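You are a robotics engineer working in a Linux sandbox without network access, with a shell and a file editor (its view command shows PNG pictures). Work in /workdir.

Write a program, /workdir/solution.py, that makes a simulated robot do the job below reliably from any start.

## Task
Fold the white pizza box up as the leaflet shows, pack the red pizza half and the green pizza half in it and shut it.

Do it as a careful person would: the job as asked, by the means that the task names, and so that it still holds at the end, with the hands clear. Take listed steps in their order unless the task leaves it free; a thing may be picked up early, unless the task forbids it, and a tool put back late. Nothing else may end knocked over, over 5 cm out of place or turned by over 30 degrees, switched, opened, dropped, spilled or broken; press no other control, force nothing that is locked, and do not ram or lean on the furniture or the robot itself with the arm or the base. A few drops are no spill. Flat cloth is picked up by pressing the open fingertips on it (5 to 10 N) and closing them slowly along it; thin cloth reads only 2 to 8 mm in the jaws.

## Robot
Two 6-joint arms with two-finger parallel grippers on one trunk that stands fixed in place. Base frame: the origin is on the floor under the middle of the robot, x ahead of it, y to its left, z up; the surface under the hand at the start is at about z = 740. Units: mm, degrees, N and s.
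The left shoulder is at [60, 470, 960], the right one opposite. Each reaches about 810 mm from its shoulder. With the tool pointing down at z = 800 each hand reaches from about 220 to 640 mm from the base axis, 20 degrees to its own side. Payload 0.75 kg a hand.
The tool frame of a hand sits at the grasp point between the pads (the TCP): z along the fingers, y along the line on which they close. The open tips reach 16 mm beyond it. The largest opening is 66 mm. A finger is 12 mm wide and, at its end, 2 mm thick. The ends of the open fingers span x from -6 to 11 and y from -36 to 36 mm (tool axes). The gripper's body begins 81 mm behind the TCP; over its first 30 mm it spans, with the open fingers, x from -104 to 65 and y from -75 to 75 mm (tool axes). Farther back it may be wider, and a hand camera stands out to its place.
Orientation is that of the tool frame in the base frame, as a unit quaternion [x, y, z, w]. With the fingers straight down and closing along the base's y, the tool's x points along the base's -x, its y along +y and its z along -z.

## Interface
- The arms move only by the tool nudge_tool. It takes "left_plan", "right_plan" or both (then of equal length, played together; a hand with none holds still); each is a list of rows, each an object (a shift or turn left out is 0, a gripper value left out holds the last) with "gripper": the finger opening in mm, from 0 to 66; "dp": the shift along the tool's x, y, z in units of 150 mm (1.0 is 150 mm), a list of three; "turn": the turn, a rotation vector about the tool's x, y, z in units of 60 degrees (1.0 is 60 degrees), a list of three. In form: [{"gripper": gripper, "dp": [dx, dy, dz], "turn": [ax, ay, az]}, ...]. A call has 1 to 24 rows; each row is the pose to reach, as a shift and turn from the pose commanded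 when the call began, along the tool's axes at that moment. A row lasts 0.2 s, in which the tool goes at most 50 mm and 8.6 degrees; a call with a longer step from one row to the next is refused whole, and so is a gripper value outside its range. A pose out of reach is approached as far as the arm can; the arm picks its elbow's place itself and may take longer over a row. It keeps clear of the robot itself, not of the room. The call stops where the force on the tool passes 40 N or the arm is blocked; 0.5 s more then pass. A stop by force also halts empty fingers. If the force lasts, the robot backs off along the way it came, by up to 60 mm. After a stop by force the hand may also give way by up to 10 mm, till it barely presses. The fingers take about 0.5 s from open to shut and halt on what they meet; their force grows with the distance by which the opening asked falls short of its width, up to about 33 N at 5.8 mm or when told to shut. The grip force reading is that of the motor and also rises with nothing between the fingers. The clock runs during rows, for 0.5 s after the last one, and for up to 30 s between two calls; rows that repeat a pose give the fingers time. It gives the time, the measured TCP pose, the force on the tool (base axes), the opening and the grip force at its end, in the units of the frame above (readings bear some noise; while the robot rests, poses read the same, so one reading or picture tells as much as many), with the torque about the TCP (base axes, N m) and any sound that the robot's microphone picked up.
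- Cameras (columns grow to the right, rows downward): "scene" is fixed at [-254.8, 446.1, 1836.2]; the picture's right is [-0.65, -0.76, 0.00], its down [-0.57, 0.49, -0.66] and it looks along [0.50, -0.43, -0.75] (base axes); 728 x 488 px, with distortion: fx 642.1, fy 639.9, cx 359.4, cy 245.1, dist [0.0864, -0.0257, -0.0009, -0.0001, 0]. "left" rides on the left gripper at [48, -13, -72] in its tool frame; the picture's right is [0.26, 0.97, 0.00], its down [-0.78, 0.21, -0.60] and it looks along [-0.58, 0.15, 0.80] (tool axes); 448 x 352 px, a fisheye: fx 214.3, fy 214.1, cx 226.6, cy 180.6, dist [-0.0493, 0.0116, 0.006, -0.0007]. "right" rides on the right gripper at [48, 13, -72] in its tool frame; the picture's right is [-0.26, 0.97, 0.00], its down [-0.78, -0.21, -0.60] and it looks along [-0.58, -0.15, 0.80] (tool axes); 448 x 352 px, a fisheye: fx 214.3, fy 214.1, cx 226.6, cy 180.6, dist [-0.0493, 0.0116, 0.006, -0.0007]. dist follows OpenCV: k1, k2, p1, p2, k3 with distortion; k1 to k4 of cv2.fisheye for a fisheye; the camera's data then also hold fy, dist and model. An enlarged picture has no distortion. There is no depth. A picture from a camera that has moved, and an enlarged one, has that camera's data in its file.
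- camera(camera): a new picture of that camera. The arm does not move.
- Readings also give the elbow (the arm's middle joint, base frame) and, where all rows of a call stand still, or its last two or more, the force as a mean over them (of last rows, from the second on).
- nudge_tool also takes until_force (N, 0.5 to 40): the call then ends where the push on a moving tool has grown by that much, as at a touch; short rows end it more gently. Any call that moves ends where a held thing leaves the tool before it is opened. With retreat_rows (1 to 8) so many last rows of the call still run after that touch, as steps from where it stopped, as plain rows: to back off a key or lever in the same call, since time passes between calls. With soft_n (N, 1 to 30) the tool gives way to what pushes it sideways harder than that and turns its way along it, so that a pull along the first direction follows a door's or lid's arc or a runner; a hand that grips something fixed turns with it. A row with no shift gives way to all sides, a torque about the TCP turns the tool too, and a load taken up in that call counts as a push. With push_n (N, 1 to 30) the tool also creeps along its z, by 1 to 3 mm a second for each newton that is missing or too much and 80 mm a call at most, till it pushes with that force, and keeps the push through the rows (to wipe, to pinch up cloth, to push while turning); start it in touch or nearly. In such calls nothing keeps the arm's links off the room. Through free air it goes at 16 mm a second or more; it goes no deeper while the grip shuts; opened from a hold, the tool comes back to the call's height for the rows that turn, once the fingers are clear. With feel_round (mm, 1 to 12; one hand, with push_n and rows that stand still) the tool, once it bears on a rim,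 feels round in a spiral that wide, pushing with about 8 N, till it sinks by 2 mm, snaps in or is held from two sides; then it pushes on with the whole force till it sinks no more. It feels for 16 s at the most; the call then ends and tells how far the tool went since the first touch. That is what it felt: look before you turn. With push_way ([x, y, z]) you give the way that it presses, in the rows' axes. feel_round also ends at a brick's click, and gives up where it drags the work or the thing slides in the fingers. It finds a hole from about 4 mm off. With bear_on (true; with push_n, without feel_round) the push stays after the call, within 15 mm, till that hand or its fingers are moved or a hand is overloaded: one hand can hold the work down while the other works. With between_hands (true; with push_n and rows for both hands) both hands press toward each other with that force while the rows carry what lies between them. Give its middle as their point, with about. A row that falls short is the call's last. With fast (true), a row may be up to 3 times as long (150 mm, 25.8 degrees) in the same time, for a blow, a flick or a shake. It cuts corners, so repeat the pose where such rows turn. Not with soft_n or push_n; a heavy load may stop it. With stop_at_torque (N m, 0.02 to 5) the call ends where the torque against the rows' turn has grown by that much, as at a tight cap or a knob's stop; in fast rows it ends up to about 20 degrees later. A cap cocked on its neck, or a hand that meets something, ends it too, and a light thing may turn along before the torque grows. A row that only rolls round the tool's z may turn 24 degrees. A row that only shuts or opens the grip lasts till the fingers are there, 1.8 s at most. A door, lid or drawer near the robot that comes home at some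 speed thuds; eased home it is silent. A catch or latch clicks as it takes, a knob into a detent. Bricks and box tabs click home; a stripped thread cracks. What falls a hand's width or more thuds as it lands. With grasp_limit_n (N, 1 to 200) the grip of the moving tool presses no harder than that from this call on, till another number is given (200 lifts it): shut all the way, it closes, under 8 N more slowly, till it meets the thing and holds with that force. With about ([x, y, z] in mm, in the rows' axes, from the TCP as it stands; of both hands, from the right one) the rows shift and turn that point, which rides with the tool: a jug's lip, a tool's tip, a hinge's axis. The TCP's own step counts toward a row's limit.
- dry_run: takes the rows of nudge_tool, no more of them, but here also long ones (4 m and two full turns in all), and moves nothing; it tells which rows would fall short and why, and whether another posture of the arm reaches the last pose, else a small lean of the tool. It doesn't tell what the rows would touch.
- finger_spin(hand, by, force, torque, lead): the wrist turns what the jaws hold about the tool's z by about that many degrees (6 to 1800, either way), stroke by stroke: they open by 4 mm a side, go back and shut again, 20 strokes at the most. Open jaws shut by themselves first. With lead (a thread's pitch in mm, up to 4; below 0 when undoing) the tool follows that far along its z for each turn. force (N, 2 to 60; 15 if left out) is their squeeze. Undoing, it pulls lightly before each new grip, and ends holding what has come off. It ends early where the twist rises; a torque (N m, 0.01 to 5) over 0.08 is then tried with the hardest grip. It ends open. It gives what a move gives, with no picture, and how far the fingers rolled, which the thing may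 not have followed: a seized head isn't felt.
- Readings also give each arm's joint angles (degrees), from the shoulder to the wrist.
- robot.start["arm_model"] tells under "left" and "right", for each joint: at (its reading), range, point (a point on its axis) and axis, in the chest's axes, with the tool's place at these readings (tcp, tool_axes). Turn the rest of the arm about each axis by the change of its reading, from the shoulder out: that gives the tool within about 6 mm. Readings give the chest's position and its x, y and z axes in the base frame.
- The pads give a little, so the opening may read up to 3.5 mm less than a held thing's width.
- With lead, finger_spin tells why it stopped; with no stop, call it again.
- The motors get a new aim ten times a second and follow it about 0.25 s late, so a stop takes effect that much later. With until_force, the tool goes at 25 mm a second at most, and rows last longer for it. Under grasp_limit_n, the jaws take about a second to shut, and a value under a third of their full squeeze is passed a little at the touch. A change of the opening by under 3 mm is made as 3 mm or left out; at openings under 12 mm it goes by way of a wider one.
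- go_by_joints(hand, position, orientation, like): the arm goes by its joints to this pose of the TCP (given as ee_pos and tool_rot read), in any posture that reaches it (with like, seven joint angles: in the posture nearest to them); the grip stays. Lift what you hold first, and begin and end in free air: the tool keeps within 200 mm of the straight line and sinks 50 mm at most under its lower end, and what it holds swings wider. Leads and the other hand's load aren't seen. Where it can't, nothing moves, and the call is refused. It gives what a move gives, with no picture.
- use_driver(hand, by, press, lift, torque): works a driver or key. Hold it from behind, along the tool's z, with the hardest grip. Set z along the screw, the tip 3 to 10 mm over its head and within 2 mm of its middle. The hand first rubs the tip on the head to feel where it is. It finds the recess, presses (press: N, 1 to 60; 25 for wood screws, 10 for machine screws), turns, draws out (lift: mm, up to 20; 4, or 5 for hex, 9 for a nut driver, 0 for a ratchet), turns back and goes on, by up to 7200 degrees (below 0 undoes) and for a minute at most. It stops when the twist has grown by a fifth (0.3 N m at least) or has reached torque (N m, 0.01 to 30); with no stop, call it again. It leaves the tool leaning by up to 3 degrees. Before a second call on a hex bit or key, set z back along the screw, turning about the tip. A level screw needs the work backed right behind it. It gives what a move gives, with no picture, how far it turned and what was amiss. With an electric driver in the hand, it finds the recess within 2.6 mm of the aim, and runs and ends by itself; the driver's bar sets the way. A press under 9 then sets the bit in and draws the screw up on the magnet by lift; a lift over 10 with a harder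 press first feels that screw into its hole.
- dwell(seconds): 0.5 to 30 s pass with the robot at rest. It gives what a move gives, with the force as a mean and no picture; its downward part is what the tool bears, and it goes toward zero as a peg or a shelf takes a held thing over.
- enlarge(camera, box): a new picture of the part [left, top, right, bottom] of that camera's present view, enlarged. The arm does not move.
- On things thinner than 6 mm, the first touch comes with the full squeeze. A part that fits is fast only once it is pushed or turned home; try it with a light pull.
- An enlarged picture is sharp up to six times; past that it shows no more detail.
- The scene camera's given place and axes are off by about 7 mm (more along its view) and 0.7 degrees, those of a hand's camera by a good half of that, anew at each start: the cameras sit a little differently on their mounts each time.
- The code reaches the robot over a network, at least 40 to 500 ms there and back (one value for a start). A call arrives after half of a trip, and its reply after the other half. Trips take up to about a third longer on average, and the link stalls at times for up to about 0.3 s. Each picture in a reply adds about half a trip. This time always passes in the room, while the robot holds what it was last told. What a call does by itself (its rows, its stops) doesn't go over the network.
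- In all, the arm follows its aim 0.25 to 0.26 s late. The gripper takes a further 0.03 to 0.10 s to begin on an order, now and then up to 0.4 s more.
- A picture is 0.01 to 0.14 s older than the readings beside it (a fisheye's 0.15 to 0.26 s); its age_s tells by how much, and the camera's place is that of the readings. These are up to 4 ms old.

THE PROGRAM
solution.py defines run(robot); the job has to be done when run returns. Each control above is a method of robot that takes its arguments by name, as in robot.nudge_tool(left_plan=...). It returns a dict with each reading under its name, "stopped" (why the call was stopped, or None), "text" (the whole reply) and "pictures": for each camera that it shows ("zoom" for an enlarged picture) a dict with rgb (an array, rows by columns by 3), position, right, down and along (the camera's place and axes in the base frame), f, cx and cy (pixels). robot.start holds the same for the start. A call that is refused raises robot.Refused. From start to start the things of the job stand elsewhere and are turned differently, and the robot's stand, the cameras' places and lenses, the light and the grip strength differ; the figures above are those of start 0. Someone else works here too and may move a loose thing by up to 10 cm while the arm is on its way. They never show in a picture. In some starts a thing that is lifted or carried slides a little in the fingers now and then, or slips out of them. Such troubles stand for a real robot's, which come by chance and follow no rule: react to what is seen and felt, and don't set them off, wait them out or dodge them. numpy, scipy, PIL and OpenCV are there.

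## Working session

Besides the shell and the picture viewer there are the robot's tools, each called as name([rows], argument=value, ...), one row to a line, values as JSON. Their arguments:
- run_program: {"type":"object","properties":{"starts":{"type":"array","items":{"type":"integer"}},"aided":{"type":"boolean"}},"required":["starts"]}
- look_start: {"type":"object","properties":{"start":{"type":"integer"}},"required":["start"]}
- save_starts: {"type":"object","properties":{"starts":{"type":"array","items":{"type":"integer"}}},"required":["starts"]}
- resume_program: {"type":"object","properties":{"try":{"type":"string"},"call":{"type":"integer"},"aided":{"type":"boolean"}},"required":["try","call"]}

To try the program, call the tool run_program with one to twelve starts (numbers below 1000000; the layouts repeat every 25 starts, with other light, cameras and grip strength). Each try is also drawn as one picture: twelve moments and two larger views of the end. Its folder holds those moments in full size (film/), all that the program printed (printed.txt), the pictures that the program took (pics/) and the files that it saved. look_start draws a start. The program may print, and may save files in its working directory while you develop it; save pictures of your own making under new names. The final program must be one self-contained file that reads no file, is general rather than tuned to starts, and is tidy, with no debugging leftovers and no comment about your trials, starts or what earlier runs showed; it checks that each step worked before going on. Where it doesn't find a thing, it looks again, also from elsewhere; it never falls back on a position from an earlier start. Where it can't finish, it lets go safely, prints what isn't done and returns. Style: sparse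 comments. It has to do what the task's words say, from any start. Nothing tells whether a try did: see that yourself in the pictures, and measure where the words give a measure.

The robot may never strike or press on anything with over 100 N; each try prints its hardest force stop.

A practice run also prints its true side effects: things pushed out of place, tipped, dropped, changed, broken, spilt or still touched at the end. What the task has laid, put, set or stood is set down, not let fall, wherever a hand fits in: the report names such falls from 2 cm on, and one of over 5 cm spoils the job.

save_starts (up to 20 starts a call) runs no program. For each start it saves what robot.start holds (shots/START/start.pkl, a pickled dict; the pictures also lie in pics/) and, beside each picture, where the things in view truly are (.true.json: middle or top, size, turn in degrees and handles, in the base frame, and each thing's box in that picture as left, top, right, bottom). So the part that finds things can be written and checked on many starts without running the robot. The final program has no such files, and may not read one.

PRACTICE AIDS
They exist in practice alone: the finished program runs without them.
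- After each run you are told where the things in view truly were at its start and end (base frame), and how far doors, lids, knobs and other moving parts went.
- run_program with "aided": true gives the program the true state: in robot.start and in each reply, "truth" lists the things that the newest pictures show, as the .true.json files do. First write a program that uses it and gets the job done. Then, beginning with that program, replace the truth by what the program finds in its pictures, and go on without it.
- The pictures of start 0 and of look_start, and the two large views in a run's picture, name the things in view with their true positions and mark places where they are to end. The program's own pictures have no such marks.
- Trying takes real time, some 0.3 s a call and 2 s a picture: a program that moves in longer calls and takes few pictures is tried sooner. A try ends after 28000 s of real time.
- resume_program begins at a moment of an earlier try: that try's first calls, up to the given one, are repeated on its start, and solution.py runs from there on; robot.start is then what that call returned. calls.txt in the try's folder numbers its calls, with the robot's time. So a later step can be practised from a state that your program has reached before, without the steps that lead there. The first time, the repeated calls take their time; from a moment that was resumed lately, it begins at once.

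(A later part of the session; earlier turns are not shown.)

```bash
cd /workdir && cat dev/vision.py dev/find.py dev/pizza.py dev/cal.py
```

```text
# ---------------------------------------------------------------- pictures
def sample(image, uv):
    return map_coordinates(image, [uv[..., 1], uv[..., 0]], order=1, mode='nearest')


def ramp(x, low, high):
    return np.clip((x - low) / (high - low), 0, 1)


class View:
    """A picture, its camera's pose, and the pixels that the robot itself hides."""

    def __init__(self, picture, place=None, slack=(7.0, .7)):
        self.data, self.slack = picture, slack
        self.rgb = picture['rgb'].astype(np.float32)
        axes = np.array([picture['right'], picture['down'], picture['along']]).T
        self.given = pose(picture['position'], Rotation.from_matrix(axes).as_matrix())
        self.pose = self.given if place is None else place @ self.given
        self.pale = cv2.GaussianBlur(self.rgb.min(axis=2), (0, 0), .7) + 12
        self.height, self.width = self.pale.shape
        r, g, b = np.moveaxis(cv2.GaussianBlur(self.rgb, (0, 0), 1) + 1, -1, 0)
        self.colours = {'card': ramp(b / r, .58, .76) * ramp(r / g, .65, .8) * ramp(g, 30, 60),
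                        'red': ramp(r / g, 1.85, 2.4) * ramp(r, 35, 55),
                        'green': ramp(g / r, .92, 1.15) * ramp(g / b, 1.25, 1.6) * ramp(g, 25, 45),
                        'board': ramp(b / r, 1.2, 1.7) * ramp(g / r, 1.2, 1.7) * ramp(b, 25, 45)}
        self.hidden = np.zeros(self.pale.shape, np.uint8)
        if picture.get('model') == 'fisheye':
            rows, columns = np.indices(self.pale.shape)
            self.hidden[np.hypot(columns - picture['cx'], rows - picture['cy']) > 1.0 * picture['f']] = 1

    def project(self, points, at=None):
        data, at = self.data, self.pose if at is None else at
        x, y, z = np.moveaxis((points - at[:3, 3]) @ at[:3, :3], -1, 0)
        if data.get('model') == 'fisheye':
            r = np.hypot(x, y) + 1e-9
            angle = np.arctan2(r, z)
            scale = angle * np.polyval([*data['dist'][::-1], 1], np.minimum(angle, 1.3) ** 2) / r
            x, y = x * scale, y * scale
        else:
            x, y = x / np.maximum(z, 1), y / np.maximum(z, 1)
            if data.get('model') == 'radial':
                k1, k2, p1, p2, k3 = data['dist']
                r2 = np.minimum(x * x + y * y, 1.5)
                scale = 1 + r2 * (k1 + r2 * (k2 + r2 * k3))
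                x, y = (x * scale + 2 * p1 * x * y + p2 * (r2 + 2 * x * x),
                        y * scale + 2 * p2 * x * y + p1 * (r2 + 2 * y * y))
        return np.stack([data['f'] * x + data['cx'], data.get('fy', data['f']) * y + data['cy']], -1)

    def hide(self, hulls, margin=3):
        mask = np.zeros_like(self.hidden)
        for hull in hulls:
            points = np.vstack([t * hull[:, None] + (1 - t) * hull for t in (.25, .5)]).reshape(-1, 3)
            ahead = unit(points - self.pose[:3, 3]) @ self.pose[:3, 2] > .15
            if ahead.sum() > 2:
                cv2.fillConvexPoly(mask, cv2.convexHull(self.project(points[ahead]).round().astype(np.int32)), 1)
        self.hidden |= cv2.dilate(mask, np.ones((2 * margin + 1,) * 2, np.uint8))

    def shows(self, uv):
        u, v = np.moveaxis(uv.round().astype(int), -1, 0)
        inside = (u > 2) & (u < self.width - 3) & (v > 2) & (v < self.height - 3)
        return inside & (self.hidden[v.clip(0, self.height - 1), u.clip(0, self.width - 1)] == 0)

    def normals(self, points, along, out, at=None):
        """The pixels of edge points and the edges' outward normals in the picture."""
        uv = self.project(points, at)
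        n = unit(self.project(points + .3 * along, at) - uv + 1e-9)[:, ::-1] * [1, -1]
        return uv, n * np.sign(((self.project(points + .3 * out, at) - uv) * n).sum(1))[:, None]


def find_edges(image, uv, n, reach, either=False):
    """How far out along each normal the picture falls from bright to dark, and how steeply."""
    s = np.arange(-reach - 1, reach + 1.1, .5)
    profile = sample(image, uv[:, None] + s[:, None] * n[:, None])
    fall = (profile[:, :-2] - profile[:, 2:]) / np.maximum(profile[:, :-2], profile[:, 2:]) ** .5
    fall = fall / profile.max(1)[:, None] ** .5
    fall = np.where(np.reshape(either, (-1, 1)), abs(fall), fall)
    s = s[1:-1]
    k = np.argmax(np.minimum(fall, .25 + .3 * fall) * np.exp(-.7 * (s / reach) ** 2), 1).clip(1, len(s) - 2)
    a, b, c = (fall[np.arange(len(k)), k + i] for i in (-1, 0, 1))
    return s[k] + .5 * np.clip(.5 * (a - c) / np.minimum(a - 2 * b + c, -1e-6), -1, 1), b


def finger_edges(width):
    """Points on the fingers' outline as their own camera sees it, with tangents and outward ways."""
    lines = [((-1.4, 0, 16.5), (8.2, 0, 16.5), 8, (0, -1, 1)), ((-1.4, 0, 16.5), (-13.8, 3.4, -18.5), 14, (-1, -1, 0)),
             ((8.2, 2.8, 16.5), (14.3, 15.5, -13.5), 14, (1, 1, .3))]
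    rows = np.array([(np.add(a, np.subtract(b, a) * t) + [0, width / 2, 0], unit(np.subtract(b, a)), out)
                     for a, b, count, out in lines for t in np.linspace(.12, .88, count)])
    return np.moveaxis(np.vstack([rows, rows * [1, -1, 1]]), 1, 0)


def fit_mount(view, arm):
    """How the hand camera sits on its mount, from the fingers' outline: estimate and information matrix."""
    points, along, out = finger_edges(arm.width)
    mount = inv(arm.read) @ view.given
    dark = 1000 / (cv2.GaussianBlur(view.rgb.max(axis=2), (0, 0), .6) + 25)
    coarse = np.log(cv2.GaussianBlur(dark, (0, 0), 1.5))
    shifts = np.stack(np.meshgrid(*[np.arange(-24, 25, 2)] * 2), -1).reshape(-1, 1, 2)
    options = []
    for depth in range(-15, 16, 3):
        uv, n = view.normals(points, along, out, mount @ small([0, 0, depth, 0, 0, 0]))
        score = np.clip(sample(coarse, uv + shifts - 3 * n) - sample(coarse, uv + shifts + 3 * n), -.3, .4).sum(1)
        options.append((score.max(), [*(-.47 * shifts[score.argmax(), 0]), depth, 0, 0, 0]))
    x = np.array(max(options)[1], float)
    bright = -1000 / dark
    prior = np.diag(1 / MOUNT_SPREAD ** 2)
    for reach in (6, 4, 3, 2, 2):
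        uv, n = view.normals(points, along, out, mount @ small(x))
        d, strength = find_edges(bright - bright.min() + 20, uv, n, reach)
        J = np.stack([((view.project(points, mount @ small(x + .01 * e)) - uv) * n).sum(1) / .01 for e in np.eye(6)], 1)
        w = (strength > .02) / (1 + (d / (.25 * reach)) ** 2)
        information = J.T @ (J * w[:, None])
        x = x + np.linalg.solve(information + prior, J.T @ (w * d) - prior @ x)
    return x, information


MOUNT_SPREAD = np.array([3, 3, 6, .25, .25, .25])


class Box:
    """Where the box stands and how far each crease is folded, in degrees."""

    def __init__(self, place, angles=None):
        self.pose = place
        self.angles = dict.fromkeys(HINGES, 0.0) | (angles or {})

    def copy(self, **angles):
        return Box(self.pose.copy(), self.angles | angles)

    def panels(self):
        return {name: self.pose @ T for name, T in panel_poses(self.angles).items()}

    def points(self):
        return np.vstack([apply(T, FACES[name]) for name, T in self.panels().items()])

    def covers(self, eye, points, panels, own, nearer):
        """Whether the sight line to each point meets another panel, before the point or anywhere."""
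        met = np.zeros(len(points), bool)
        for k, name in enumerate(NAMES):
            local = inv(panels[name])
            e, p = apply(local, eye), apply(local, points)
            face = np.sign(e[2]) * CARD / 2
            t = (e[2] - face) / np.where(abs(e[2] - p[:, 2]) < 1e-6, 1e-6, e[2] - p[:, 2])
            test = np.flatnonzero((t > 0) & (own != k) & ~met & ((t < .995) | (not nearer)))
            met[test] = within(PANELS[name][3], (e + t[test, None] * (p[test] - e))[:, :2])
        return met

    def edges(self, view):
        """The edge points that a view should show: panel, place, pixel, normal toward the dark, and whether faint."""
        panels, eye = self.panels(), view.pose[:3, 3]
        T = np.array([panels[name] for name in NAMES])[EDGE_PANEL]
        middle = np.einsum('nij,nj->ni', T[:, :3, :3], EDGE_AT) + T[:, :3, 3]
        keep = view.shows(view.project(middle)) & ((middle - eye) @ view.pose[:3, 2] > 10)
        own, crease, T, middle = EDGE_PANEL[keep], EDGE_CREASE[keep], T[keep], middle[keep]
        out, sight = np.einsum('nij,nj->ni', T[:, :3, :3], EDGE_OUT[keep]), unit(eye - middle)
        along, facing = np.cross(T[:, :3, 2], out), (T[:, :3, 2] * sight).sum(1)
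        face = T[:, :3, 2] * np.where(facing < 0, -1, 1)[:, None]
        aside = unit(np.cross(along, sight))
        aside *= np.sign((aside * out).sum(1) + 1e-9)[:, None]
        pixel = np.linalg.norm(middle - eye, axis=1)[:, None] / view.data['f']
        # A cut edge shows as a dark strip, which has a second border where card lies behind it.
        strip = ~crease & (CARD * (out * sight).sum(1) > .7 * pixel[:, 0])
        near, far = middle + CARD / 2 * np.where(crease[:, None], aside, face), middle - CARD / 2 * face
        backed = self.covers(eye, np.where(strip[:, None], far, near) + aside * (.5 + pixel), panels, own, False)
        seen = ~self.covers(eye, near - aside * pixel, panels, own, True) & ~self.covers(eye, near + aside * .3, panels, own, True)
        first = seen & ~(backed & crease) & (abs(facing) > .12)
        second = seen & strip & backed & ~self.covers(eye, far + aside * (.5 + pixel), panels, own, True)
        points = np.vstack([near[first], far[second]])
        uv, n = view.normals(points, np.vstack([along[first], along[second]]), np.vstack([aside[first], -aside[second]]))
        return np.r_[own[first], own[second]], points, uv, n, np.r_[(backed & ~strip)[first], np.zeros(second.sum(), bool)]

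    def mask(self, view):
        mask = np.zeros_like(view.hidden)
        for k, T in enumerate(self.panels().values()):
            outline = view.project(apply(T, OUTLINES[k]))
            cv2.fillPoly(mask, [(outline * 8).astype(np.int32)], 1, shift=3)
        return (mask > 0) & (view.hidden == 0)

    def evidence(self, views):
        """How strongly the pictures' edges and colours speak for this shape and place."""
        total = 0.0
        for view in views:
            _, _, uv, n, faint = self.edges(view)
            d, strength = find_edges(view.pale, uv, n, 2, faint)
            hit = np.clip(strength / np.where(faint, .04, .08), 0, 1) * np.exp(-.15 * d ** 2)
            total += (np.where(faint, .4, 1) * (2 * hit - .9)).sum() + .03 * (view.colours['card'][self.mask(view)] - .6).sum()
        return total


def lineage(name):
    return [] if name == 'base' else [name] + lineage(PANELS[name][0])


MOVES = np.array([[hinge in lineage(name) for hinge in HINGES] for name in NAMES])


def fit_box(box, views, spread, reaches=(8, 6, 4, 3, 2, 2)):
    """Fits the box and the cameras to the pictures' edges.

    spread says how unsure the box is: 'shift', 'turn', 'lift', 'tilt' and the creases by name.
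    Gives each view's share of matching edge points and the information matrix of all unknowns.
    """
    loose = [spread.get(k, .01) for k in ('shift', 'shift', 'lift', 'tilt', 'tilt', 'turn', *HINGES)]
    size = len(loose)
    prior = np.diag(1 / np.r_[loose, np.repeat([view.slack for view in views], 3)] ** 2)
    x = np.zeros(len(prior))
    for reach in reaches:
        panels = box.panels()
        creases = [(panels[h][:3, :3] @ [PANELS[h][2][1], -PANELS[h][2][0], 0], apply(panels[h], [*PANELS[h][1], 0]))
                   for h in HINGES]
        rows, found, weights, marks = [], [], [], []
        for k, view in enumerate(views):
            own, points, uv, n, faint = box.edges(view)
            zoom = max(1.0, view.data['f'] / np.linalg.norm(box.pose[:3, 3] - view.pose[:3, 3]) / 1.3)
            d, strength = find_edges(view.pale, uv, n, round(reach * zoom), faint)
            G = np.stack([((view.project(points + .1 * e) - uv) * n).sum(1) / .1 for e in np.eye(3)], 1)
            J = np.zeros((len(d), len(x)))
            J[:, :3], J[:, 3:6] = G, np.radians(np.cross(points - box.pose[:3, 3], G))
            for j, (axis, origin) in enumerate(creases):
                J[:, 6 + j] = MOVES[own, j] * np.radians(np.cross(points - origin, G) @ axis)
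            J[:, size + 6 * k:size + 6 * k + 6] = -np.hstack([G, np.radians(np.cross(points - view.pose[:3, 3], G))])
            good = (strength * zoom ** .5 > np.where(faint, .03, .06)) & view.shows(uv + d[:, None] * n)
            rows.append(J / zoom), found.append(d / zoom), weights.append(good * np.where(faint, .3, 1.0))
            marks.append(np.c_[own, faint, np.linalg.norm(points - view.pose[:3, 3], axis=1)])
        J, d, weight, step = np.vstack(rows), np.concatenate(found), np.concatenate(weights), np.zeros(len(x))
        for _ in range(4):
            w = weight / (1 + ((d - J @ step) / (.22 * reach)) ** 2)
            information = J.T @ (J * w[:, None])
            step = np.linalg.solve(information + prior, J.T @ (w * d) - prior @ x)
        x += step
        box.pose = pose(box.pose[:3, 3] + step[:3], rot(np.radians(step[3:6])) @ box.pose[:3, :3])
        for name, change in zip(HINGES, step[6:size]):
            box.angles[name] += change
        for view, change in zip(views, step[size:].reshape(-1, 6)):
            view.pose = pose(view.pose[:3, 3] + change[:3], rot(np.radians(change[3:])) @ view.pose[:3, :3])
    return Fit(np.vstack(marks), (weight > 0) & (abs(d - J @ step) < 1.0), information)


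class Fit:
    def __init__(self, marks, matches, information):
        self.panel, self.clear, self.weight = marks[:, 0], marks[:, 1] == 0, (100 / marks[:, 2]) ** 2
        self.matches, self.information = matches, information

    def share(self, *names):
        """The share of these panels' clear edge points that the pictures bear out, near ones counting more, and their number."""
        chosen = self.clear & np.isin(self.panel, [NAMES.index(name) for name in names or NAMES])
        return self.weight[chosen & self.matches].sum() / (self.weight[chosen].sum() + 1e-9), chosen.sum()


def contrast(box, view, poses):
    """How well the box's edges fall on the picture's, with the camera at each of these poses."""
    _, points, _, n, faint = box.edges(view)
    coarse = np.log(cv2.GaussianBlur(view.pale, (0, 0), 1.7))
    uv, n = np.array([view.project(points[~faint], at) for at in poses]), n[~faint]
    return (np.clip(sample(coarse, uv - 2.5 * n) - sample(coarse, uv + 2.5 * n), -.1, .4) * view.shows(uv)).sum(1)


def aim_camera(box, view, span):
    """Turns the camera of a view, by up to span degrees, till the box's edges fall on the picture's."""
    grid = np.arange(-span, span + .1)
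    poses = [view.pose @ small([0, 0, 0, a, b, c]) for a in grid for b in grid for c in grid[1::3]]
    view.pose = poses[contrast(box, view, poses).argmax()]


CELL = 4.0
AREA = np.stack(np.meshgrid(np.arange(120, 800, CELL), np.arange(-480, 480, CELL)), -1)


def from_above(views, colour, height, unseen=0.0):
    """How much of a colour the views show over a level plane."""
    points = np.dstack([AREA, np.full(AREA.shape[:2], TABLE + height)])
    total, count = .1 * unseen, .1
    for view in views:
        uv = view.project(points)
        shown = view.shows(uv) & ((points - view.pose[:3, 3]) @ view.pose[:3, 2] > 0)
        total, count = total + sample(view.colours[colour], uv) * shown, count + shown
    return (total / count).astype(np.float32)


def find_shape(points, colour, views, turns, rim, unseen, allowed=True):
    """How well the points can cover a colour that ends around them, and the place on the table where they do."""
    levels, size = (points[:, 2] / 8).round().astype(int), int(np.linalg.norm(points, axis=1).max() / CELL) + rim + 2
    maps = {level: from_above(views, colour, 8 * level, unseen) for level in set(levels)}
    best = -np.inf, None
    for turn in turns:
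        cells = (points @ rot(UP * np.radians(turn)).T / CELL).round().astype(int) + size
        kernels = {level: np.zeros((2 * size + 1,) * 2, np.float32) for level in maps}
        for level, kernel in kernels.items():
            np.add.at(kernel, tuple(cells[levels == level, 1::-1].T), 1 / len(cells))
        covered = cv2.morphologyEx(np.uint8(sum(kernels.values()) > 0), cv2.MORPH_CLOSE, np.ones((3, 3)))
        ring = cv2.dilate(covered, np.ones((2 * rim + 1,) * 2)) - covered
        kernels[levels.min()] -= ring / ring.sum()
        score = sum(cv2.filter2D(maps[level], -1, kernels[level], borderType=cv2.BORDER_CONSTANT) for level in maps)
        k = np.unravel_index(np.where(allowed, score, -1).argmax(), score.shape)
        if score[k] > best[0]:
            best = score[k], planar(*AREA[k], turn)
    return best


def find_box(box, views, radius, turn):
    """A box of this shape where it best covers what looks like card, within a radius and a turn of its place."""
    points = apply(inv(box.pose), box.points())
    points[:, 2] = 24 * (points[:, 2] / 24).round()
    turns, near = heading(box.pose) + np.arange(-turn, turn + 1, 3), np.linalg.norm(AREA - box.pose[:2, 3], axis=2) < radius
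    return Box(find_shape(points, 'card', views, turns, 6, .35, near)[1], box.angles)


def slide_box(box, views):
    """The box shifted to where its edges fall best on the pictures'."""
    shifts = [np.array([x, y, 0]) for x, y in product(range(-80, 81, 4), repeat=2)]
    score = sum(contrast(box, view, [shifted(view.pose, -by) for by in shifts]) for view in views)
    return Box(shifted(box.pose, shifts[score.argmax()]), box.angles)


def find_board(views):
    """How far out the board under the pizza halves begins."""
    _, labels, stats, _ = cv2.connectedComponentsWithStats(np.uint8(from_above(views, 'board', 8) > .4))
    sizes = stats[1:, cv2.CC_STAT_AREA]
    return AREA[labels == 1 + sizes.argmax(), 0].min() if sizes.max(initial=0) > 200 else None


LOOSE = {'shift': 5, 'turn': 3, 'lift': .5, 'tilt': .2} | dict.fromkeys(HINGES, 3)


def shapes(box, name):
    """The shapes that are worth trying for a panel and those that hang on it."""
    if name == 'front':
        curls = ((0, 0), (15, 0), (0, 18), (15, 18), (30, 30), (42, 42), (54, 54), (70, 70), (65, 105), (80, 100), (90, 90))
        return [{'front': a, 'top': b, 'inner': c} for a in range(0, 97, 6) for b, c in curls]
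    if name == 'back':
        return [{'back': a, 'lid': b} for a in range(0, 91, 5) for b in range(-6, 97, 6)]
    if name[:4] == 'side' and box.angles['fear' + name[-1]] < 45:
        return [{name: a, 'fear' + name[-1]: b, 'bear' + name[-1]: b} for a in range(0, 111, 4) for b in (0, -38)]
    return [{name: a} for a in range(-60 * ('ear' in name), 125, 4)]


class Reading:
    """A guess of the box's shape and place after it has been fitted to the pictures."""

    def __init__(self, guess, views, locked):
        self.box, self.views = guess.copy(), [copy(view) for view in views]
        self.fit = fit_box(self.box, self.views, {name: LOOSE[name] for name in LOOSE if name not in locked})
        self.share, self.count = self.fit.share()
        self.sound = self.share > .48 and self.count > 120
        self.score = self.box.evidence(self.views)
        self.box.pose = planar(*self.box.pose[:2, 3], heading(self.box.pose))

    def doubts(self, *names):
        share, count = self.fit.share(*names)
        return share < .5 and count > 8


def read_box(guesses, views, worked, locked, radius):
    """The best reading of the pictures, with all angles tried for the creases just worked on and any that fit badly."""
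    best = max((Reading(guess, views, locked) for guess in guesses), key=lambda reading: reading.score)
    if best.share < .65:
        found = [find_box(guess, views, radius, 45) for guess in guesses]
        found += [slide_box(guess, views) for guess in guesses + found]
        best = max([best] + [Reading(guess, views, locked) for guess in found], key=lambda reading: reading.score)
    for name, *others in (('front', 'top', 'inner'), ('back', 'lid'), *([n] for n in HINGES[5:])):
        if name not in locked and (name in worked or best.doubts(name) or any(map(best.doubts, others))):
            shape = max(shapes(best.box, name), key=lambda shape: best.box.copy(**shape).evidence(best.views))
            other = Reading(best.box.copy(**shape), views, locked)
            if other.score > best.score + (40 if name == 'front' else 2 if name in worked else 8):
                best = other
    return best


# ---------------------------------------------------------------- the pizza halves
def sauce_outline():
    """Points round the sauce on a half, with tangents and outward ways."""
    arc = np.array([(cosd(a), sind(a), 0) for a in np.linspace(-84, 84, 36)])
    cut = np.array([(-23.7, y, 16) for y in np.linspace(-39, 39, 24)])
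    out = np.vstack([arc, np.tile([-1, 0, 0], (len(cut), 1))])
    return np.vstack([43.3 * arc + [-25, 0, 16], cut]), np.cross(UP, out), out


SAUCE_EDGE = sauce_outline()
SAUCE = np.array([(x - 25, y, 16) for x in range(2, 44, 2) for y in range(-44, 45, 2) if np.hypot(x, y) < 43], float)


class Half:
    """A pizza half. Its frame lies under the middle of it, with x toward the round side."""

    def __init__(self, name, place):
        self.name, self.pose, self.share = name, place, 0.0

    def outline(self):
        angles = np.linspace(-90, 90, 19)
        return apply(self.pose, np.c_[49.5 * cosd(angles) - 25, 49.5 * sind(angles), np.full(19, 16)])

    def packed(self, box):
        """Whether it lies flat on the base, clear of where the wings and the flap will go."""
        x, y, z = apply(inv(box.pose), self.outline()).T
        return abs(x).max() < 67 and y.max() < 59 and y.min() > -68 and z.max() < CARD + 24

    def fit(self, views, box, lift=3.0, tilt=3.0):
        """Fits the pose to the sauce's outline; share then tells how much of that the pictures bear out."""
        prior, x, panels = np.diag(1 / np.array([10, 10, lift, tilt, tilt, 10]) ** 2), np.zeros(6), box.panels()
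        for reach in (12, 9, 6, 4, 3, 2, 2):
            points, along, out = apply(self.pose, SAUCE_EDGE[0]), *(v @ self.pose[:3, :3].T for v in SAUCE_EDGE[1:])
            rows, found, weights, shown = [], [], [], []
            for view in views:
                eye = view.pose[:3, 3]
                zoom = max(1.0, view.data['f'] / np.linalg.norm(self.pose[:3, 3] - eye))
                uv, n = view.normals(points, along, out)
                d, strength = find_edges(view.colours[self.name] + .3, uv, n, round(reach * zoom))
                G = np.stack([((view.project(points + .1 * e) - uv) * n).sum(1) / .1 for e in np.eye(3)], 1)
                shown.append(view.shows(uv) & ~box.covers(eye, points, panels, -1, True))
                rows.append(np.hstack([G, np.radians(np.cross(points - self.pose[:3, 3], G))]) / zoom), found.append(d / zoom)
                weights.append(shown[-1] & (strength * zoom > .1) & view.shows(uv + d[:, None] * n))
            J, d, weight, step = np.vstack(rows), np.concatenate(found), np.concatenate(weights), np.zeros(6)
            for _ in range(4):
                w = weight / (1 + ((d - J @ step) / (.3 * reach)) ** 2)
                step = np.linalg.solve(J.T @ (J * w[:, None]) + prior, J.T @ (w * d) - prior @ x)
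            x += step
            self.pose = pose(self.pose[:3, 3] + step[:3], rot(np.radians(step[3:])) @ self.pose[:3, :3])
        self.share = (weight & (abs(d - J @ step) < 1.2)).sum() / max(np.sum(shown), 45)
        if self.pose[2, 2] > cosd(8):
            self.pose = pose(self.pose[:3, 3], rot(UP * np.radians(heading(self.pose))))
        return self


def find_half(name, views, box):
    """A half wherever it lies or leans, or None."""
    best = None
    for height, lift, tilt in ((5, 2, 1.5), (5, 8, 15), (22, 8, 15), (40, 8, 15)):
        score, place = find_shape(SAUCE + height * UP, name, views, range(0, 360, 10), 3, 0)
        if score > .1:
            half = Half(name, shifted(place, height * UP)).fit(views, box, lift, tilt)
            if half.share > (best.share + .12 if best else .55):
                best = half
    return best


# ---------------------------------------------------------------- looking
def hand_view(bot, arm, slack=(.7, .2)):
    picture = bot.call('camera', camera=arm.hand)['pictures'][arm.hand]
    view = View(picture, arm.error(arm.q), slack)
    view.pose = view.pose @ small(arm.mount)
    view.hide(arm.parts()[:3] + bot.other(arm).parts())
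    return view


def scene_view(bot):
    view = View(bot.call('camera', camera='scene')['pictures']['scene'])
    view.hide(bot.left.parts() + bot.right.parts())
    return view


def tilted(lean, y):
    """Tool axes with the fingers leaning by these angles toward x and y, and closing along about y."""
    return frame([np.tan(np.radians(lean[0])), np.tan(np.radians(lean[1])), -1], y)


def viewpoint(arm, box, lean, roll, x, y, height):
    """A pose over the blank, made more upright where it would stretch the wrist out."""
    point = apply(box.pose, [x, arm.side * y - 50, height])
    point[0] = max(point[0], 290)
    poses = [tool_at(point, tilted(np.multiply(lean, [share, -arm.side * share]), [arm.side * sind(roll), cosd(roll), 0]))
             for share in (1, .8, .6, .4, .2)]
    return next((T for T in poses if arm.follows([T], 28)), poses[-1])


def learn_offsets(box, sights, mounts):
    """Fits both arms' offsets and the box's place to where the cameras were found; gives each sight's misfit."""
    spread = np.r_[20, 20, 3, np.tile(np.r_[1, .4, .5, 2.5, 2, 2.5, 2.5, 2.5, 2.5, MOUNT_SPREAD], 2)]
    floor = np.diag(np.repeat([.4, .1], 3) ** 2)

    def misfits(x):
        moved = box.pose @ small([x[0], x[1], 0, 0, 0, x[2]]) @ inv(box.pose)
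        out = [x / spread]
        for arm, values in zip(mounts, x[3:].reshape(2, -1)):
            arm.offsets, arm.base, arm.mount = np.split(values, [6, 9])
            for mount, information in mounts[arm]:
                out.append(np.linalg.cholesky(information / len(mounts[arm]) + 1e-3 * np.eye(6)).T @ (arm.mount - mount))
        for arm, q, view, information in sights:
            miss = gap(arm.error(q) @ view.given @ small(arm.mount), moved @ view.pose)
            out.append(np.linalg.solve(np.linalg.cholesky(np.linalg.inv(information + 1e-3 * np.eye(6)) + floor), miss))
        return np.concatenate(out)

    x = least_squares(misfits, np.zeros(len(spread)), loss='soft_l1', f_scale=2).x
    left_over = misfits(x)[-6 * len(sights):].reshape(-1, 6)
    box.pose = box.pose @ small([x[0], x[1], 0, 0, 0, x[2]])
    return np.sqrt((left_over ** 2).mean(1))


def calibrate(bot, box):
    """Learns the arms' offsets from pictures of the flat blank in several postures. Tells whether these agree."""
    shots, mounts = [], {arm: [] for arm in bot.arms.values()}
    for place in (((5, 20), 45, -20, 130, 140), ((-15, 30), 85, 0, 120, 95), ((25, 25), 10, -30, 120, 80),
                  ((5, 28), 125, 20, 115, 85), ((0, 8), 80, -30, 125, 60)):
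        bot.move({arm: viewpoint(arm, box, *place) for arm in mounts}, rest=2)
        for arm in mounts:
            view = hand_view(bot, arm, slack=(15, 4))
            shots.append((arm, arm.q, view))
            mounts[arm].append(fit_mount(view, arm))
    for span in (12, 4):
        sights = []
        for arm, q, view in shots:
            view.pose = arm.error(q) @ view.given @ small(arm.mount)
            aim_camera(box, view, span)
            fit = fit_box(box.copy(), [view], {}, (10, 8, 6, 4, 3, 2, 2))
            if fit.share()[0] > .6 and fit.share()[1] > 100:
                sights.append((arm, q, view, fit.information[-6:, -6:]))
        if len(sights) < 5:
            return False
        misfits = learn_offsets(box, sights, mounts)
    for arm in mounts:
        arm.goal = arm.true
    agreeing = Counter(sight[0] for sight, misfit in zip(sights, misfits) if misfit < 3)
    return min(agreeing[arm] for arm in mounts) >= 4
```

```bash
cd /workdir && cat tmp/log.py tmp/t_roll.py tmp/ed.py tmp/data.py; cat fake.py | head -80; ls runs | tail -30
```

```text
"""log.py RUN [step ...]: the moves of a run, tips in the box frame"""
import sys,pickle,glob,re,numpy as np
np.set_printoptions(precision=1,suppress=True,linewidth=250)
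L=pickle.load(open(glob.glob(f'/workdir/runs/{sys.argv[1]}*/log.pkl')[0],'rb'))
args=sys.argv[2:]; rng=[a for a in args if re.match(r'\d+-\d+',a)]; steps=[a for a in args if a not in rng and a[0]!='-']
lo,hi=map(int,rng[0].split('-')) if rng else (0,1e9)
prev={}
for e in L:
    if e['name']!='nudge_tool' or (steps and e['now'] not in steps) or not lo<=e['n']<=hi: continue
    s=f"{e['n']} {e['where'].split('<')[0]:14}"
    for h,a in e.get('arms',{}).items():
        if '-'+('r' if h=='left' else 'l') in args: continue
        R,p=e['box'][:3,:3],e['box'][:3,3]
        f=lambda v:' '.join('%.0f'%x for x in v)
        s+=f" | {h[0]} tip {f((a['tip']-p)@R)} err {f((a['tip']-a['goal'])@R)} P {f(a['push']@R)} F {f(a['force']@R)} w{a['width']:.0f}"
        if '-q' in args: s+=f" q5 {a['q'][4]:.0f} lag {a['aimq']-a['q']-a['sag']}"
    if 'truth' in e and 'box' in e:
        T,A=e['truth']; d=(T[:3,3]-e['box'][:3,3])@e['box'][:3,:3]; ch={k:v for k,v in A.items() if abs(v-prev.get(k,v))>1.5}; prev.update({k:v for k,v in A.items() if k in ch or k not in prev})
        s+=' || %.0f %.0f '%tuple(d[:2])+' '.join(f'{k}={v:.0f}' for k,v in ch.items())
    extra=[l for l in e['text'].split('\n') if not re.match(r'(clock|left_|right_|chest|left joints|right joints)',l)]
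    print(s,*[x[:400 if '-t' in args else 60] for x in extra])
import sys,pickle,glob,numpy as np
for f in sorted(sum([glob.glob(f'/workdir/runs/{r}*/log.pkl') for r in sys.argv[1:]],[])):
    L=pickle.load(open(f,'rb')); A={}; seq=[]; out=[]
    for e in L:
        if 'truth' in e: A.update(e['truth'][1])
        if e['now']=='front' and e['name']=='nudge_tool' and 'arms' in e and 'left' in e['arms']: seq.append((e['where'].split(':')[0],e['rows'],dict(A),e['arms']['left']['width'],e['arms']['left']['tip'][2]-740))
    s=f.split('/')[-2]
    for i,(w,rows,a,width,z) in enumerate(seq):
        fti=lambda a:'%.0f/%.0f/%.0f'%(a['front'],a['top'],a['inner'])
        if w=='scoop' and seq[i+1][0]=='roll_front': s+=' | scoop '+fti(seq[i-1][2])+' set '+fti(a)
        if w=='roll_front' and width>60 and z<35: s+=' up '+fti(seq[i-1][2])+' rolled '+fti(a)
        if w=='fold_front' and (i+1==len(seq) or seq[i+1][0]!='fold_front'): s+=' held '+fti(seq[i-2][2])+' end '+fti(a)
    print(s[:330])
def sub(f,*pairs):
    f='/workdir/'+f; s=open(f).read()
    for a,b in zip(pairs[::2],pairs[1::2]):
        assert a in s,(f,a); s=s.replace(a,b)
    open(f,'w').write(s)
"""Offline access to recorded looks."""
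import sys,pickle,glob,time,types
g={}; exec(compile(''.join(open(f'/workdir/dev/{n}.py').read() for n in 'head model arm vision find pizza cal eyes hands pack job dbg'.split()),'sol','exec'),g); globals().update({k:v for k,v in g.items() if k[:2]!='__'})
def views_of(d):
    out=[]
    for s in d['views']:
        v=View(s['data'],None,s['slack']); v.pose,v.hidden=s['pose'].copy(),s['hidden']; out.append(v)
    return out
def records(run,kinds=None):
    for f in sorted(glob.glob(f'/workdir/runs/{run}*/d_*.pkl')):
        d=pickle.load(open(f,'rb')); d['file']=f.split('/')[-2][:3]+'_'+f.split('/')[-2][9:]+'/'+f[-7:-4]
        if kinds is None or any(d['kind'].startswith(k) for k in kinds): yield d
"""Kinematic dry run: fake.py LAYOUT...  (reach and clearances, with ideal outcomes of each step)"""
import sys,types,traceback,pickle,glob,json
g={}; exec(compile(open('/workdir/solution.py').read(),'solution.py','exec'),g); globals().update(g)
def where():
    return '<'.join(f'{f.name}:{f.lineno}' for f in traceback.extract_stack()[::-1] if f.filename=='solution.py' and f.name not in('reach','work','move','play','step','do'))[:60]
PAIRS={}
def fplay(self,rows,grip,options):
    worst=(99,); notes=set(); job=JOB[0]
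    for a,w in grip.items(): a.width=49 if 'grasp_limit_n' in options and w==0 else w
    n=max(map(len,rows.values())); near=(99,)
    try: aims={a:self.aims(a,rows[a]) for a in rows}
    except Retry: aims={a:[T for T,_ in rows[a]] for a in rows}
    for k in range(n):
        for a in rows:
            T,push=rows[a][k]; q,miss=a.joints_for(T,a.q); a.q=q; a.read=a.forward(q)[0]; a.aim=aims[a][k]; a.goal,a.push=T,push
            if miss>3 and not any('MISS' in s for s in notes): notes.add(f'{a.hand} MISS q={q.round()}')
            if q[4]<16: notes.add(f'{a.hand} q5 small')
            if q[2]<27: notes.add(f'{a.hand} stretched')
            if abs(q[5])>165 or abs(q[3])>165: notes.add(f'{a.hand} roll limit')
            if q[4]>120: notes.add(f'{a.hand} pitch limit')
            if k%3==0 or k==n-1:
                worst=min(worst,surround(T,a.width,a.side,job.box if job.now not in('lid','back','place') else None))
                for i,h in enumerate(hand_parts(a.width,a.side)):
                    for name,o in OBST.items():
                        if not(name in('red','green','board') and job.now in('red','green','aside') and i<2): worst=min(worst,(hull_gap(apply(T,h),o)+(5 if i<2 else 0),PARTS[i],name))
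        if k%3==0 or k==n-1:
            hl,hr=self.left.parts(),self.right.parts()
            worst=min(worst,min((hull_gap(x,y),(PARTS+['up','fore'])[i],(PARTS+['up','fore'])[j]) for i,x in enumerate(hl) for j,y in enumerate(hr)))
            near=min(near,near,*[(hull_gap(apply(a.aim,h),PLATFORM),PARTS[i],'platform',k,n) for a in rows for i,h in enumerate(hand_parts(a.width,a.side))])
    if near[0]<9: notes.add('aim %.0f %s-%s row %d/%d'%near)
    if worst[0]<8: notes.add('gap %.0f %s-%s'%worst)
    if notes: print('  **',where(),*notes)
Robot.play=fplay
def fswing(self,arm,T):
    arm.q,miss=arm.joints_for(T,posture(arm,T)); arm.goal=T; arm.read=arm.aim=arm.forward(arm.q)[0]
    if miss>3: print('  ** swing miss',where())
Robot.swing=fswing
Robot.call=lambda self,name,**k:dict(text='',stopped=None,clock=0)
Job.confirm=lambda *a:None
Job.sight=lambda job,arm,half,*a:half.pose
_scoop=Job.scoop
def scoop(*a):
    _scoop(*a); return True
Job.scoop=scoop
class Stop(Exception): pass
g['hand_view']=lambda *a,**k:None; g['fit_mount']=lambda *a:None
def look(job,worked=()):
    x,y,_=job.at({'L':10,'R':-65}.get(worked[0][-1] if worked else '',-40),-45,0); job.pictures(np.clip(x,280,420),np.clip(y,-140,140),215)
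def step(job,name,action,expected,worked):
    job.now=name; job.tries[name]+=1
    if VERBOSE: print(name)
    if job.tries[name]>9: raise Failed(name)
    try: action()
    except Retry as e: print('  retry',name,e)
    if job.holder: job.release()
    job.box=expected.copy()
    if name=='sideL' and not action.args[1]: job.box.angles.update(sideL=78,fearL=0,bearL=0)
    elif name=='top': job.locked=LOCKED
    elif name in('red','green'): action.args[0].pose=job.box.pose@small([action.args[1],-2,3,0,0,0]); OBST.pop(name)
    elif name=='aside': action.args[0].pose=job.box.pose@small([35,-2,3,0,0,0])
    look(job,worked)
    if name in('back','red','aside'): job.pictures(min(job.board-40,480),-20,240,38)
Job.step=step
_plan=Job.plan
def plan(job,half,x):
    import time; t=time.time(); p=_plan(job,half,x)
    if not p: print('   no plan'); return
    arm,grip,way=p
    if VERBOSE or PACK: print('   plan',half.name,arm.hand,'lean %.0f'%np.degrees(np.arccos(-grip[2,2])),'grip',apply(grip,TIP),'side %.0f'%np.degrees(np.arcsin(abs(grip[2,1]))),'via',gap(job.box.pose,way[5])[[0,1,5]],'%.1fs'%(time.time()-t))
    return p
Job.plan=plan
VERBOSE='-v' in sys.argv; PACK='pack' in sys.argv
for i in [a for a in sys.argv[1:] if a.isdigit()]:
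    print('layout',i)
    s=pickle.load(open(f'/workdir/shots/{i}/start.pkl','rb')); T={}
    for f in glob.glob(f'/workdir/shots/{i}/pics/*.true.json'):
        d=json.load(open(f))
        for x in (d if isinstance(d,list) else d.get('things',d)): T[x['name']]=x
    job=Job(types.SimpleNamespace(start=s)); JOB[:]=[job]; job.now=''; job.gauge=np.eye(4)
    job.box=truth_box(T.values())
054_start119
054_start122
054_start124
055_start108
056_start103
057_start103
058_start108
059_start108
060_start108
061_start103
061_start110
061_start119
061_start122
062_start103
063_start103
064_start103
066_start206
066_start219
067_start203
067_start210
067_start213
067_start219
068_start200
068_start201
068_start202
068_start204
068_start207
068_start208
068_start212
068_start219
```

```bash
cd /workdir && python3 tmp/t_roll.py 066 067 068; python3 tmp/log.py 068_start212 front -r | head -60
```

```text
066_start206 | scoop 1/21/16 set -0/12/3 up 84/21/6 rolled 90/92/30 held 90/77/104 end 90/78/101
066_start219
067_start203 | scoop 3/17/15 set -0/2/-0 up -0/1/-1 rolled -0/1/-1 held -0/1/-1 end -0/1/-1 | scoop 2/40/20 set 0/16/6 up 80/26/11 rolled 91/98/21 held 90/78/102 end 90/79/100 held 90/82/98 end 89/82/97
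067_start210 | scoop 4/15/14 set 0/-0/0 up 0/-0/0 rolled -0/-0/0 held -0/0/0 end -0/0/0 | scoop 1/22/15 set -0/8/2 up 80/28/7 rolled 90/90/33 held 89/73/98 end 52/57/52 held 90/75/105 end 90/78/101
067_start213 | scoop -0/30/20 set 0/10/6 up 85/17/10 rolled 90/90/31 held 90/76/104 end 90/77/102
067_start219 | scoop 3/16/15 set -0/3/-0 up 0/4/1 rolled -0/4/1 held -0/4/1 end -0/4/1 | scoop 1/31/15 set -0/14/1 up 81/24/5 rolled 91/72/52 held 90/76/105 end 90/75/104
068_start200 | scoop 0/43/15 set 0/18/-0 up 81/28/5 rolled 91/56/68 held 90/61/118 end 52/32/69 held 90/60/120 end 52/32/71 held 84/13/122 end 52/24/61 held 87/14/127 end 50/23/101 held 91/60/120 end 52/32/76 held 87/13/127 end 48/22/103
068_start201 | scoop -0/37/22 set -0/14/5 up 80/24/11 rolled 90/76/47 held 90/75/106 end 90/74/105
068_start202 | scoop -0/33/17 set 0/13/3 up 84/21/7 rolled 91/98/24 held 90/74/106 end 90/78/101
068_start204 | scoop 6/35/14 set 0/14/0 up 81/23/4 rolled 89/59/67 held 90/65/114 end 52/36/67 held 89/16/131 end 71/25/98 held 89/16/133 end 78/19/109 held 88/13/131 end 55/17/106 held 89/17/132 end 77/17/109 held 87/13/127 end 45/23/101
068_start207 | scoop 0/46/15 set 0/21/2 up 79/32/7 rolled 90/75/52 held 90/74/106 end 90/74/105
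068_start208 | scoop 4/42/14 set -0/18/0 up 80/27/5 rolled 90/91/30 held 90/80/100 end 89/80/99
068_start212 | scoop -0/28/26 set 0/9/9 up 83/16/15 rolled 91/53/74 held 90/28/127 end 90/34/125 held 90/60/120 end 52/32/76 held 79/6/120 end 52/18/69 held 85/10/125 end 52/18/67 held 85/9/125 end 52/18/68 held 81/8/121 end 52/18/70
068_start219 | scoop -0/40/15 set 1/16/1 up 80/25/6 rolled 91/65/60 held 90/72/108 end 52/41/63 held 86/24/119 end 50/30/94 held 19/41/68 end 18/37/64 held 18/41/68 end 18/37/63 held 18/41/68 end 18/38/64 held 19/41/68 end 18/37/63
255 hover:999      | r tip 0 -25 79 err 1 1 4 P 0 0 0 F -5 -5 3 w0 || 1 -0 
258 pin:1139       | r tip 0 -24 19 err 1 2 3 P 0 0 0 F -5 -5 3 w0 || 1 -0 
259 pin:1139       | r tip 1 -24 18 err 2 2 2 P 0 0 0 F 1 0 2 w0 || 1 -0 
260 pin:1139       | r tip -1 -25 16 err -1 1 0 P 0 0 0 F -2 -3 2 w0 || 1 -0 
261 pin:1141       | r tip -0 -26 5 err 1 -0 -1 P 0 0 -18 F -2 -2 23 w0 || 1 1 
262 pin:1142       || 1 1 
263 pin:1142       || 1 1 
264 pin:1142       || 1 1 
265 pin:1142       || 1 1 
267 scoop:1166     || 1 1 
268 scoop:1167     | r tip -0 -26 5 err 0 -0 -1 P -0 8 -18 F -2 -10 14 w0 || 1 -0 
269 scoop:1175     | r tip -0 -27 5 err 0 -1 -1 P -0 8 -18 F -1 -8 15 w0 || 2 -1 inner=13 top=13 front=3
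270 scoop:1175     | r tip -0 -27 5 err 0 -1 -1 P -0 8 -18 F 4 -3 15 w0 || 2 -1 inner=26 top=28 front=-0
271 scoop:1182     | r tip -0 -27 5 err 0 -1 -1 P 0 0 -18 F -1 0 23 w0 || 2 -1 inner=9 top=9
272 roll_front:1446 || 2 -1 
273 roll_front:1447 || 2 -1 
274 roll_front:1447 || 2 -1 
275 roll_front:1447 || 2 -1 
276 roll_front:1447 || 2 -1 
277 roll_front:1448 | r tip -0 -27 5 err 0 -1 -1 P -0 1 -18 F -2 -4 15 w0 || 2 -1 inner=17 top=19 front=78
278 roll_front:1450 | r tip -0 -27 5 err 0 -1 -1 P -0 2 -18 F -3 -6 16 w0 || 2 -1 top=17 front=82
279 roll_front:1450 | r tip -0 -27 5 err 0 -1 -1 P -0 2 -18 F -0 -2 16 w0 || 2 -1 inner=15
280 roll_front:1450 | r tip -0 -27 5 err 0 -1 -1 P -0 2 -18 F -0 -2 15 w0 || 2 -1 
281 roll_front:1450 | r tip -0 -27 5 err 0 -1 -1 P -0 2 -18 F -4 -6 19 w0 || 2 -1 
282 roll_front:1450 | r tip -0 -27 5 err 0 -1 -1 P -0 2 -18 F 2 -1 18 w0 || 2 -1 
283 roll_front:1450 | r tip -0 -27 5 err 0 -1 -1 P -0 2 -18 F 4 1 14 w0 || 2 -1 
284 roll_front:1451 | r tip -0 -27 5 err 1 -1 -1 P -0 -1 -18 F 1 3 21 w0 || 2 -1 front=91 top=53 inner=74 fearL=94
285 roll_front:1454 | r tip -0 -27 5 err 1 -1 -1 P -0 -0 -18 F -1 -0 14 w0 || 2 -1 inner=71 front=86 fearR=91 fearL=89
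286 roll_front:1454 | r tip -0 -27 5 err 0 -1 -1 P -0 -0 -18 F -1 -3 15 w0 || 2 -1 inner=75
287 roll_front:1454 | r tip -0 -27 5 err 0 -1 -1 P 0 -0 -18 F -1 -2 15 w0 || 2 -0 inner=79
288 fold_front:1472 stopped in row 4 (left hand): the held thing left the tool; 
289 fold_front:1472 | r tip -0 -27 5 err 0 -1 -1 P -0 -0 -18 F 3 2 22 w0 || 2 -0 inner=91 front=87 top=48
290 fold_front:1478 | r tip -4 -24 5 err -3 2 -1 P 0 0 -18 F -1 0 14 w0 || -2 3 front=89 inner=114 top=33
291 fold_front:1478 | r tip -4 -24 5 err -3 2 -1 P 0 0 -18 F 1 2 14 w0 || -2 3 inner=124 top=31 sideL=86
292 fold_front:1478 | r tip -3 -24 5 err -3 2 -1 P 0 0 -18 F -4 -1 15 w0 || -2 3 
293 fold_front:1478 | r tip -3 -24 5 err -2 2 -1 P 0 0 -18 F 0 2 15 w0 || -1 3 
294 fold_front:1478 | r tip -3 -24 5 err -2 1 -1 P 0 0 -18 F -1 -0 15 w0 || -1 3 inner=126
295 fold_front:1478 | r tip -3 -24 5 err -2 2 -1 P 0 0 -18 F 1 3 15 w0 || -1 3 
296 fold_front:1478 | r tip -2 -24 6 err -2 2 -0 P 0 0 -18 F 1 4 16 w0 || -1 3 top=29
297 fold_front:1478 | r tip -2 -24 6 err -2 2 -0 P 0 0 -18 F 1 4 14 w0 || -1 3 
298 fold_front:1478 | r tip -2 -24 6 err -1 2 -0 P 0 0 -18 F -1 3 16 w0 || -1 3 inner=127
299 fold_front:1484 | r tip -2 -24 5 err -2 2 -1 P 0 0 -18 F 0 2 14 w0 || -1 3 
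300 fold_front:1486 || -1 3 inner=120 top=35
301 fold_front:1487 | r tip -5 -15 19 err -4 11 13 P 0 0 -18 F -3 3 24 w0 || -5 11 inner=125 back=24
302 release:1148   | r tip 1 -27 16 err 1 -1 -2 P 0 0 0 F 7 7 -4 w0 || 3 25 front=87 inner=109 back=22 top=37 fearR=89 sideL=88 lid=7
303 hover:998      | r tip -2 -29 71 err -1 -3 -4 P 0 0 0 F -1 -1 -5 w0 || 1 24 inner=111 back=10 lid=2
304 hover:999      | r tip -40 -169 216 err 0 1 1 P 0 0 0 F 7 7 -0 w0 || -40 33 lid=0
305 withdraw:1011  | r tip -40 -170 215 err 1 0 0 P 0 0 0 F 6 5 1 w66 || -49 68 inner=76 top=29 front=50 lid=-2 heard: thud
308 withdraw:1016  | r tip -39 -169 215 err 1 1 0 P 0 0 0 F 7 6 -0 w66 || -49 68 
311 hover:999      | r tip -92 -104 214 err -1 -1 -1 P 0 0 0 F -5 -7 -2 w66 || -49 68 back=5
312 withdraw:1011  | r tip -91 -104 214 err -1 -1 -1 P 0 0 0 F -4 -7 -2 w66 || -49 68 
330 hover:999      | r tip 0 -41 85 err 1 0 -2 P 0 0 0 F -7 -7 1 w0 || 2 -1 
333 pin:1139       | r tip 1 -43 17 err 2 -2 1 P 0 0 0 F -6 -6 3 w0 || 2 -1 
334 pin:1139       | r tip -0 -42 16 err 1 -1 0 P 0 0 0 F -5 -5 4 w0 || 2 -1 
335 pin:1141       | r tip -0 -40 5 err 0 1 -1 P 0 0 -18 F 1 -1 22 w0 || 3 0 
336 pin:1142       || 3 0 
337 pin:1142       || 3 0 
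338 pin:1142       || 3 0 
339 pin:1142       || 3 0 
341 catch_front:1465
```

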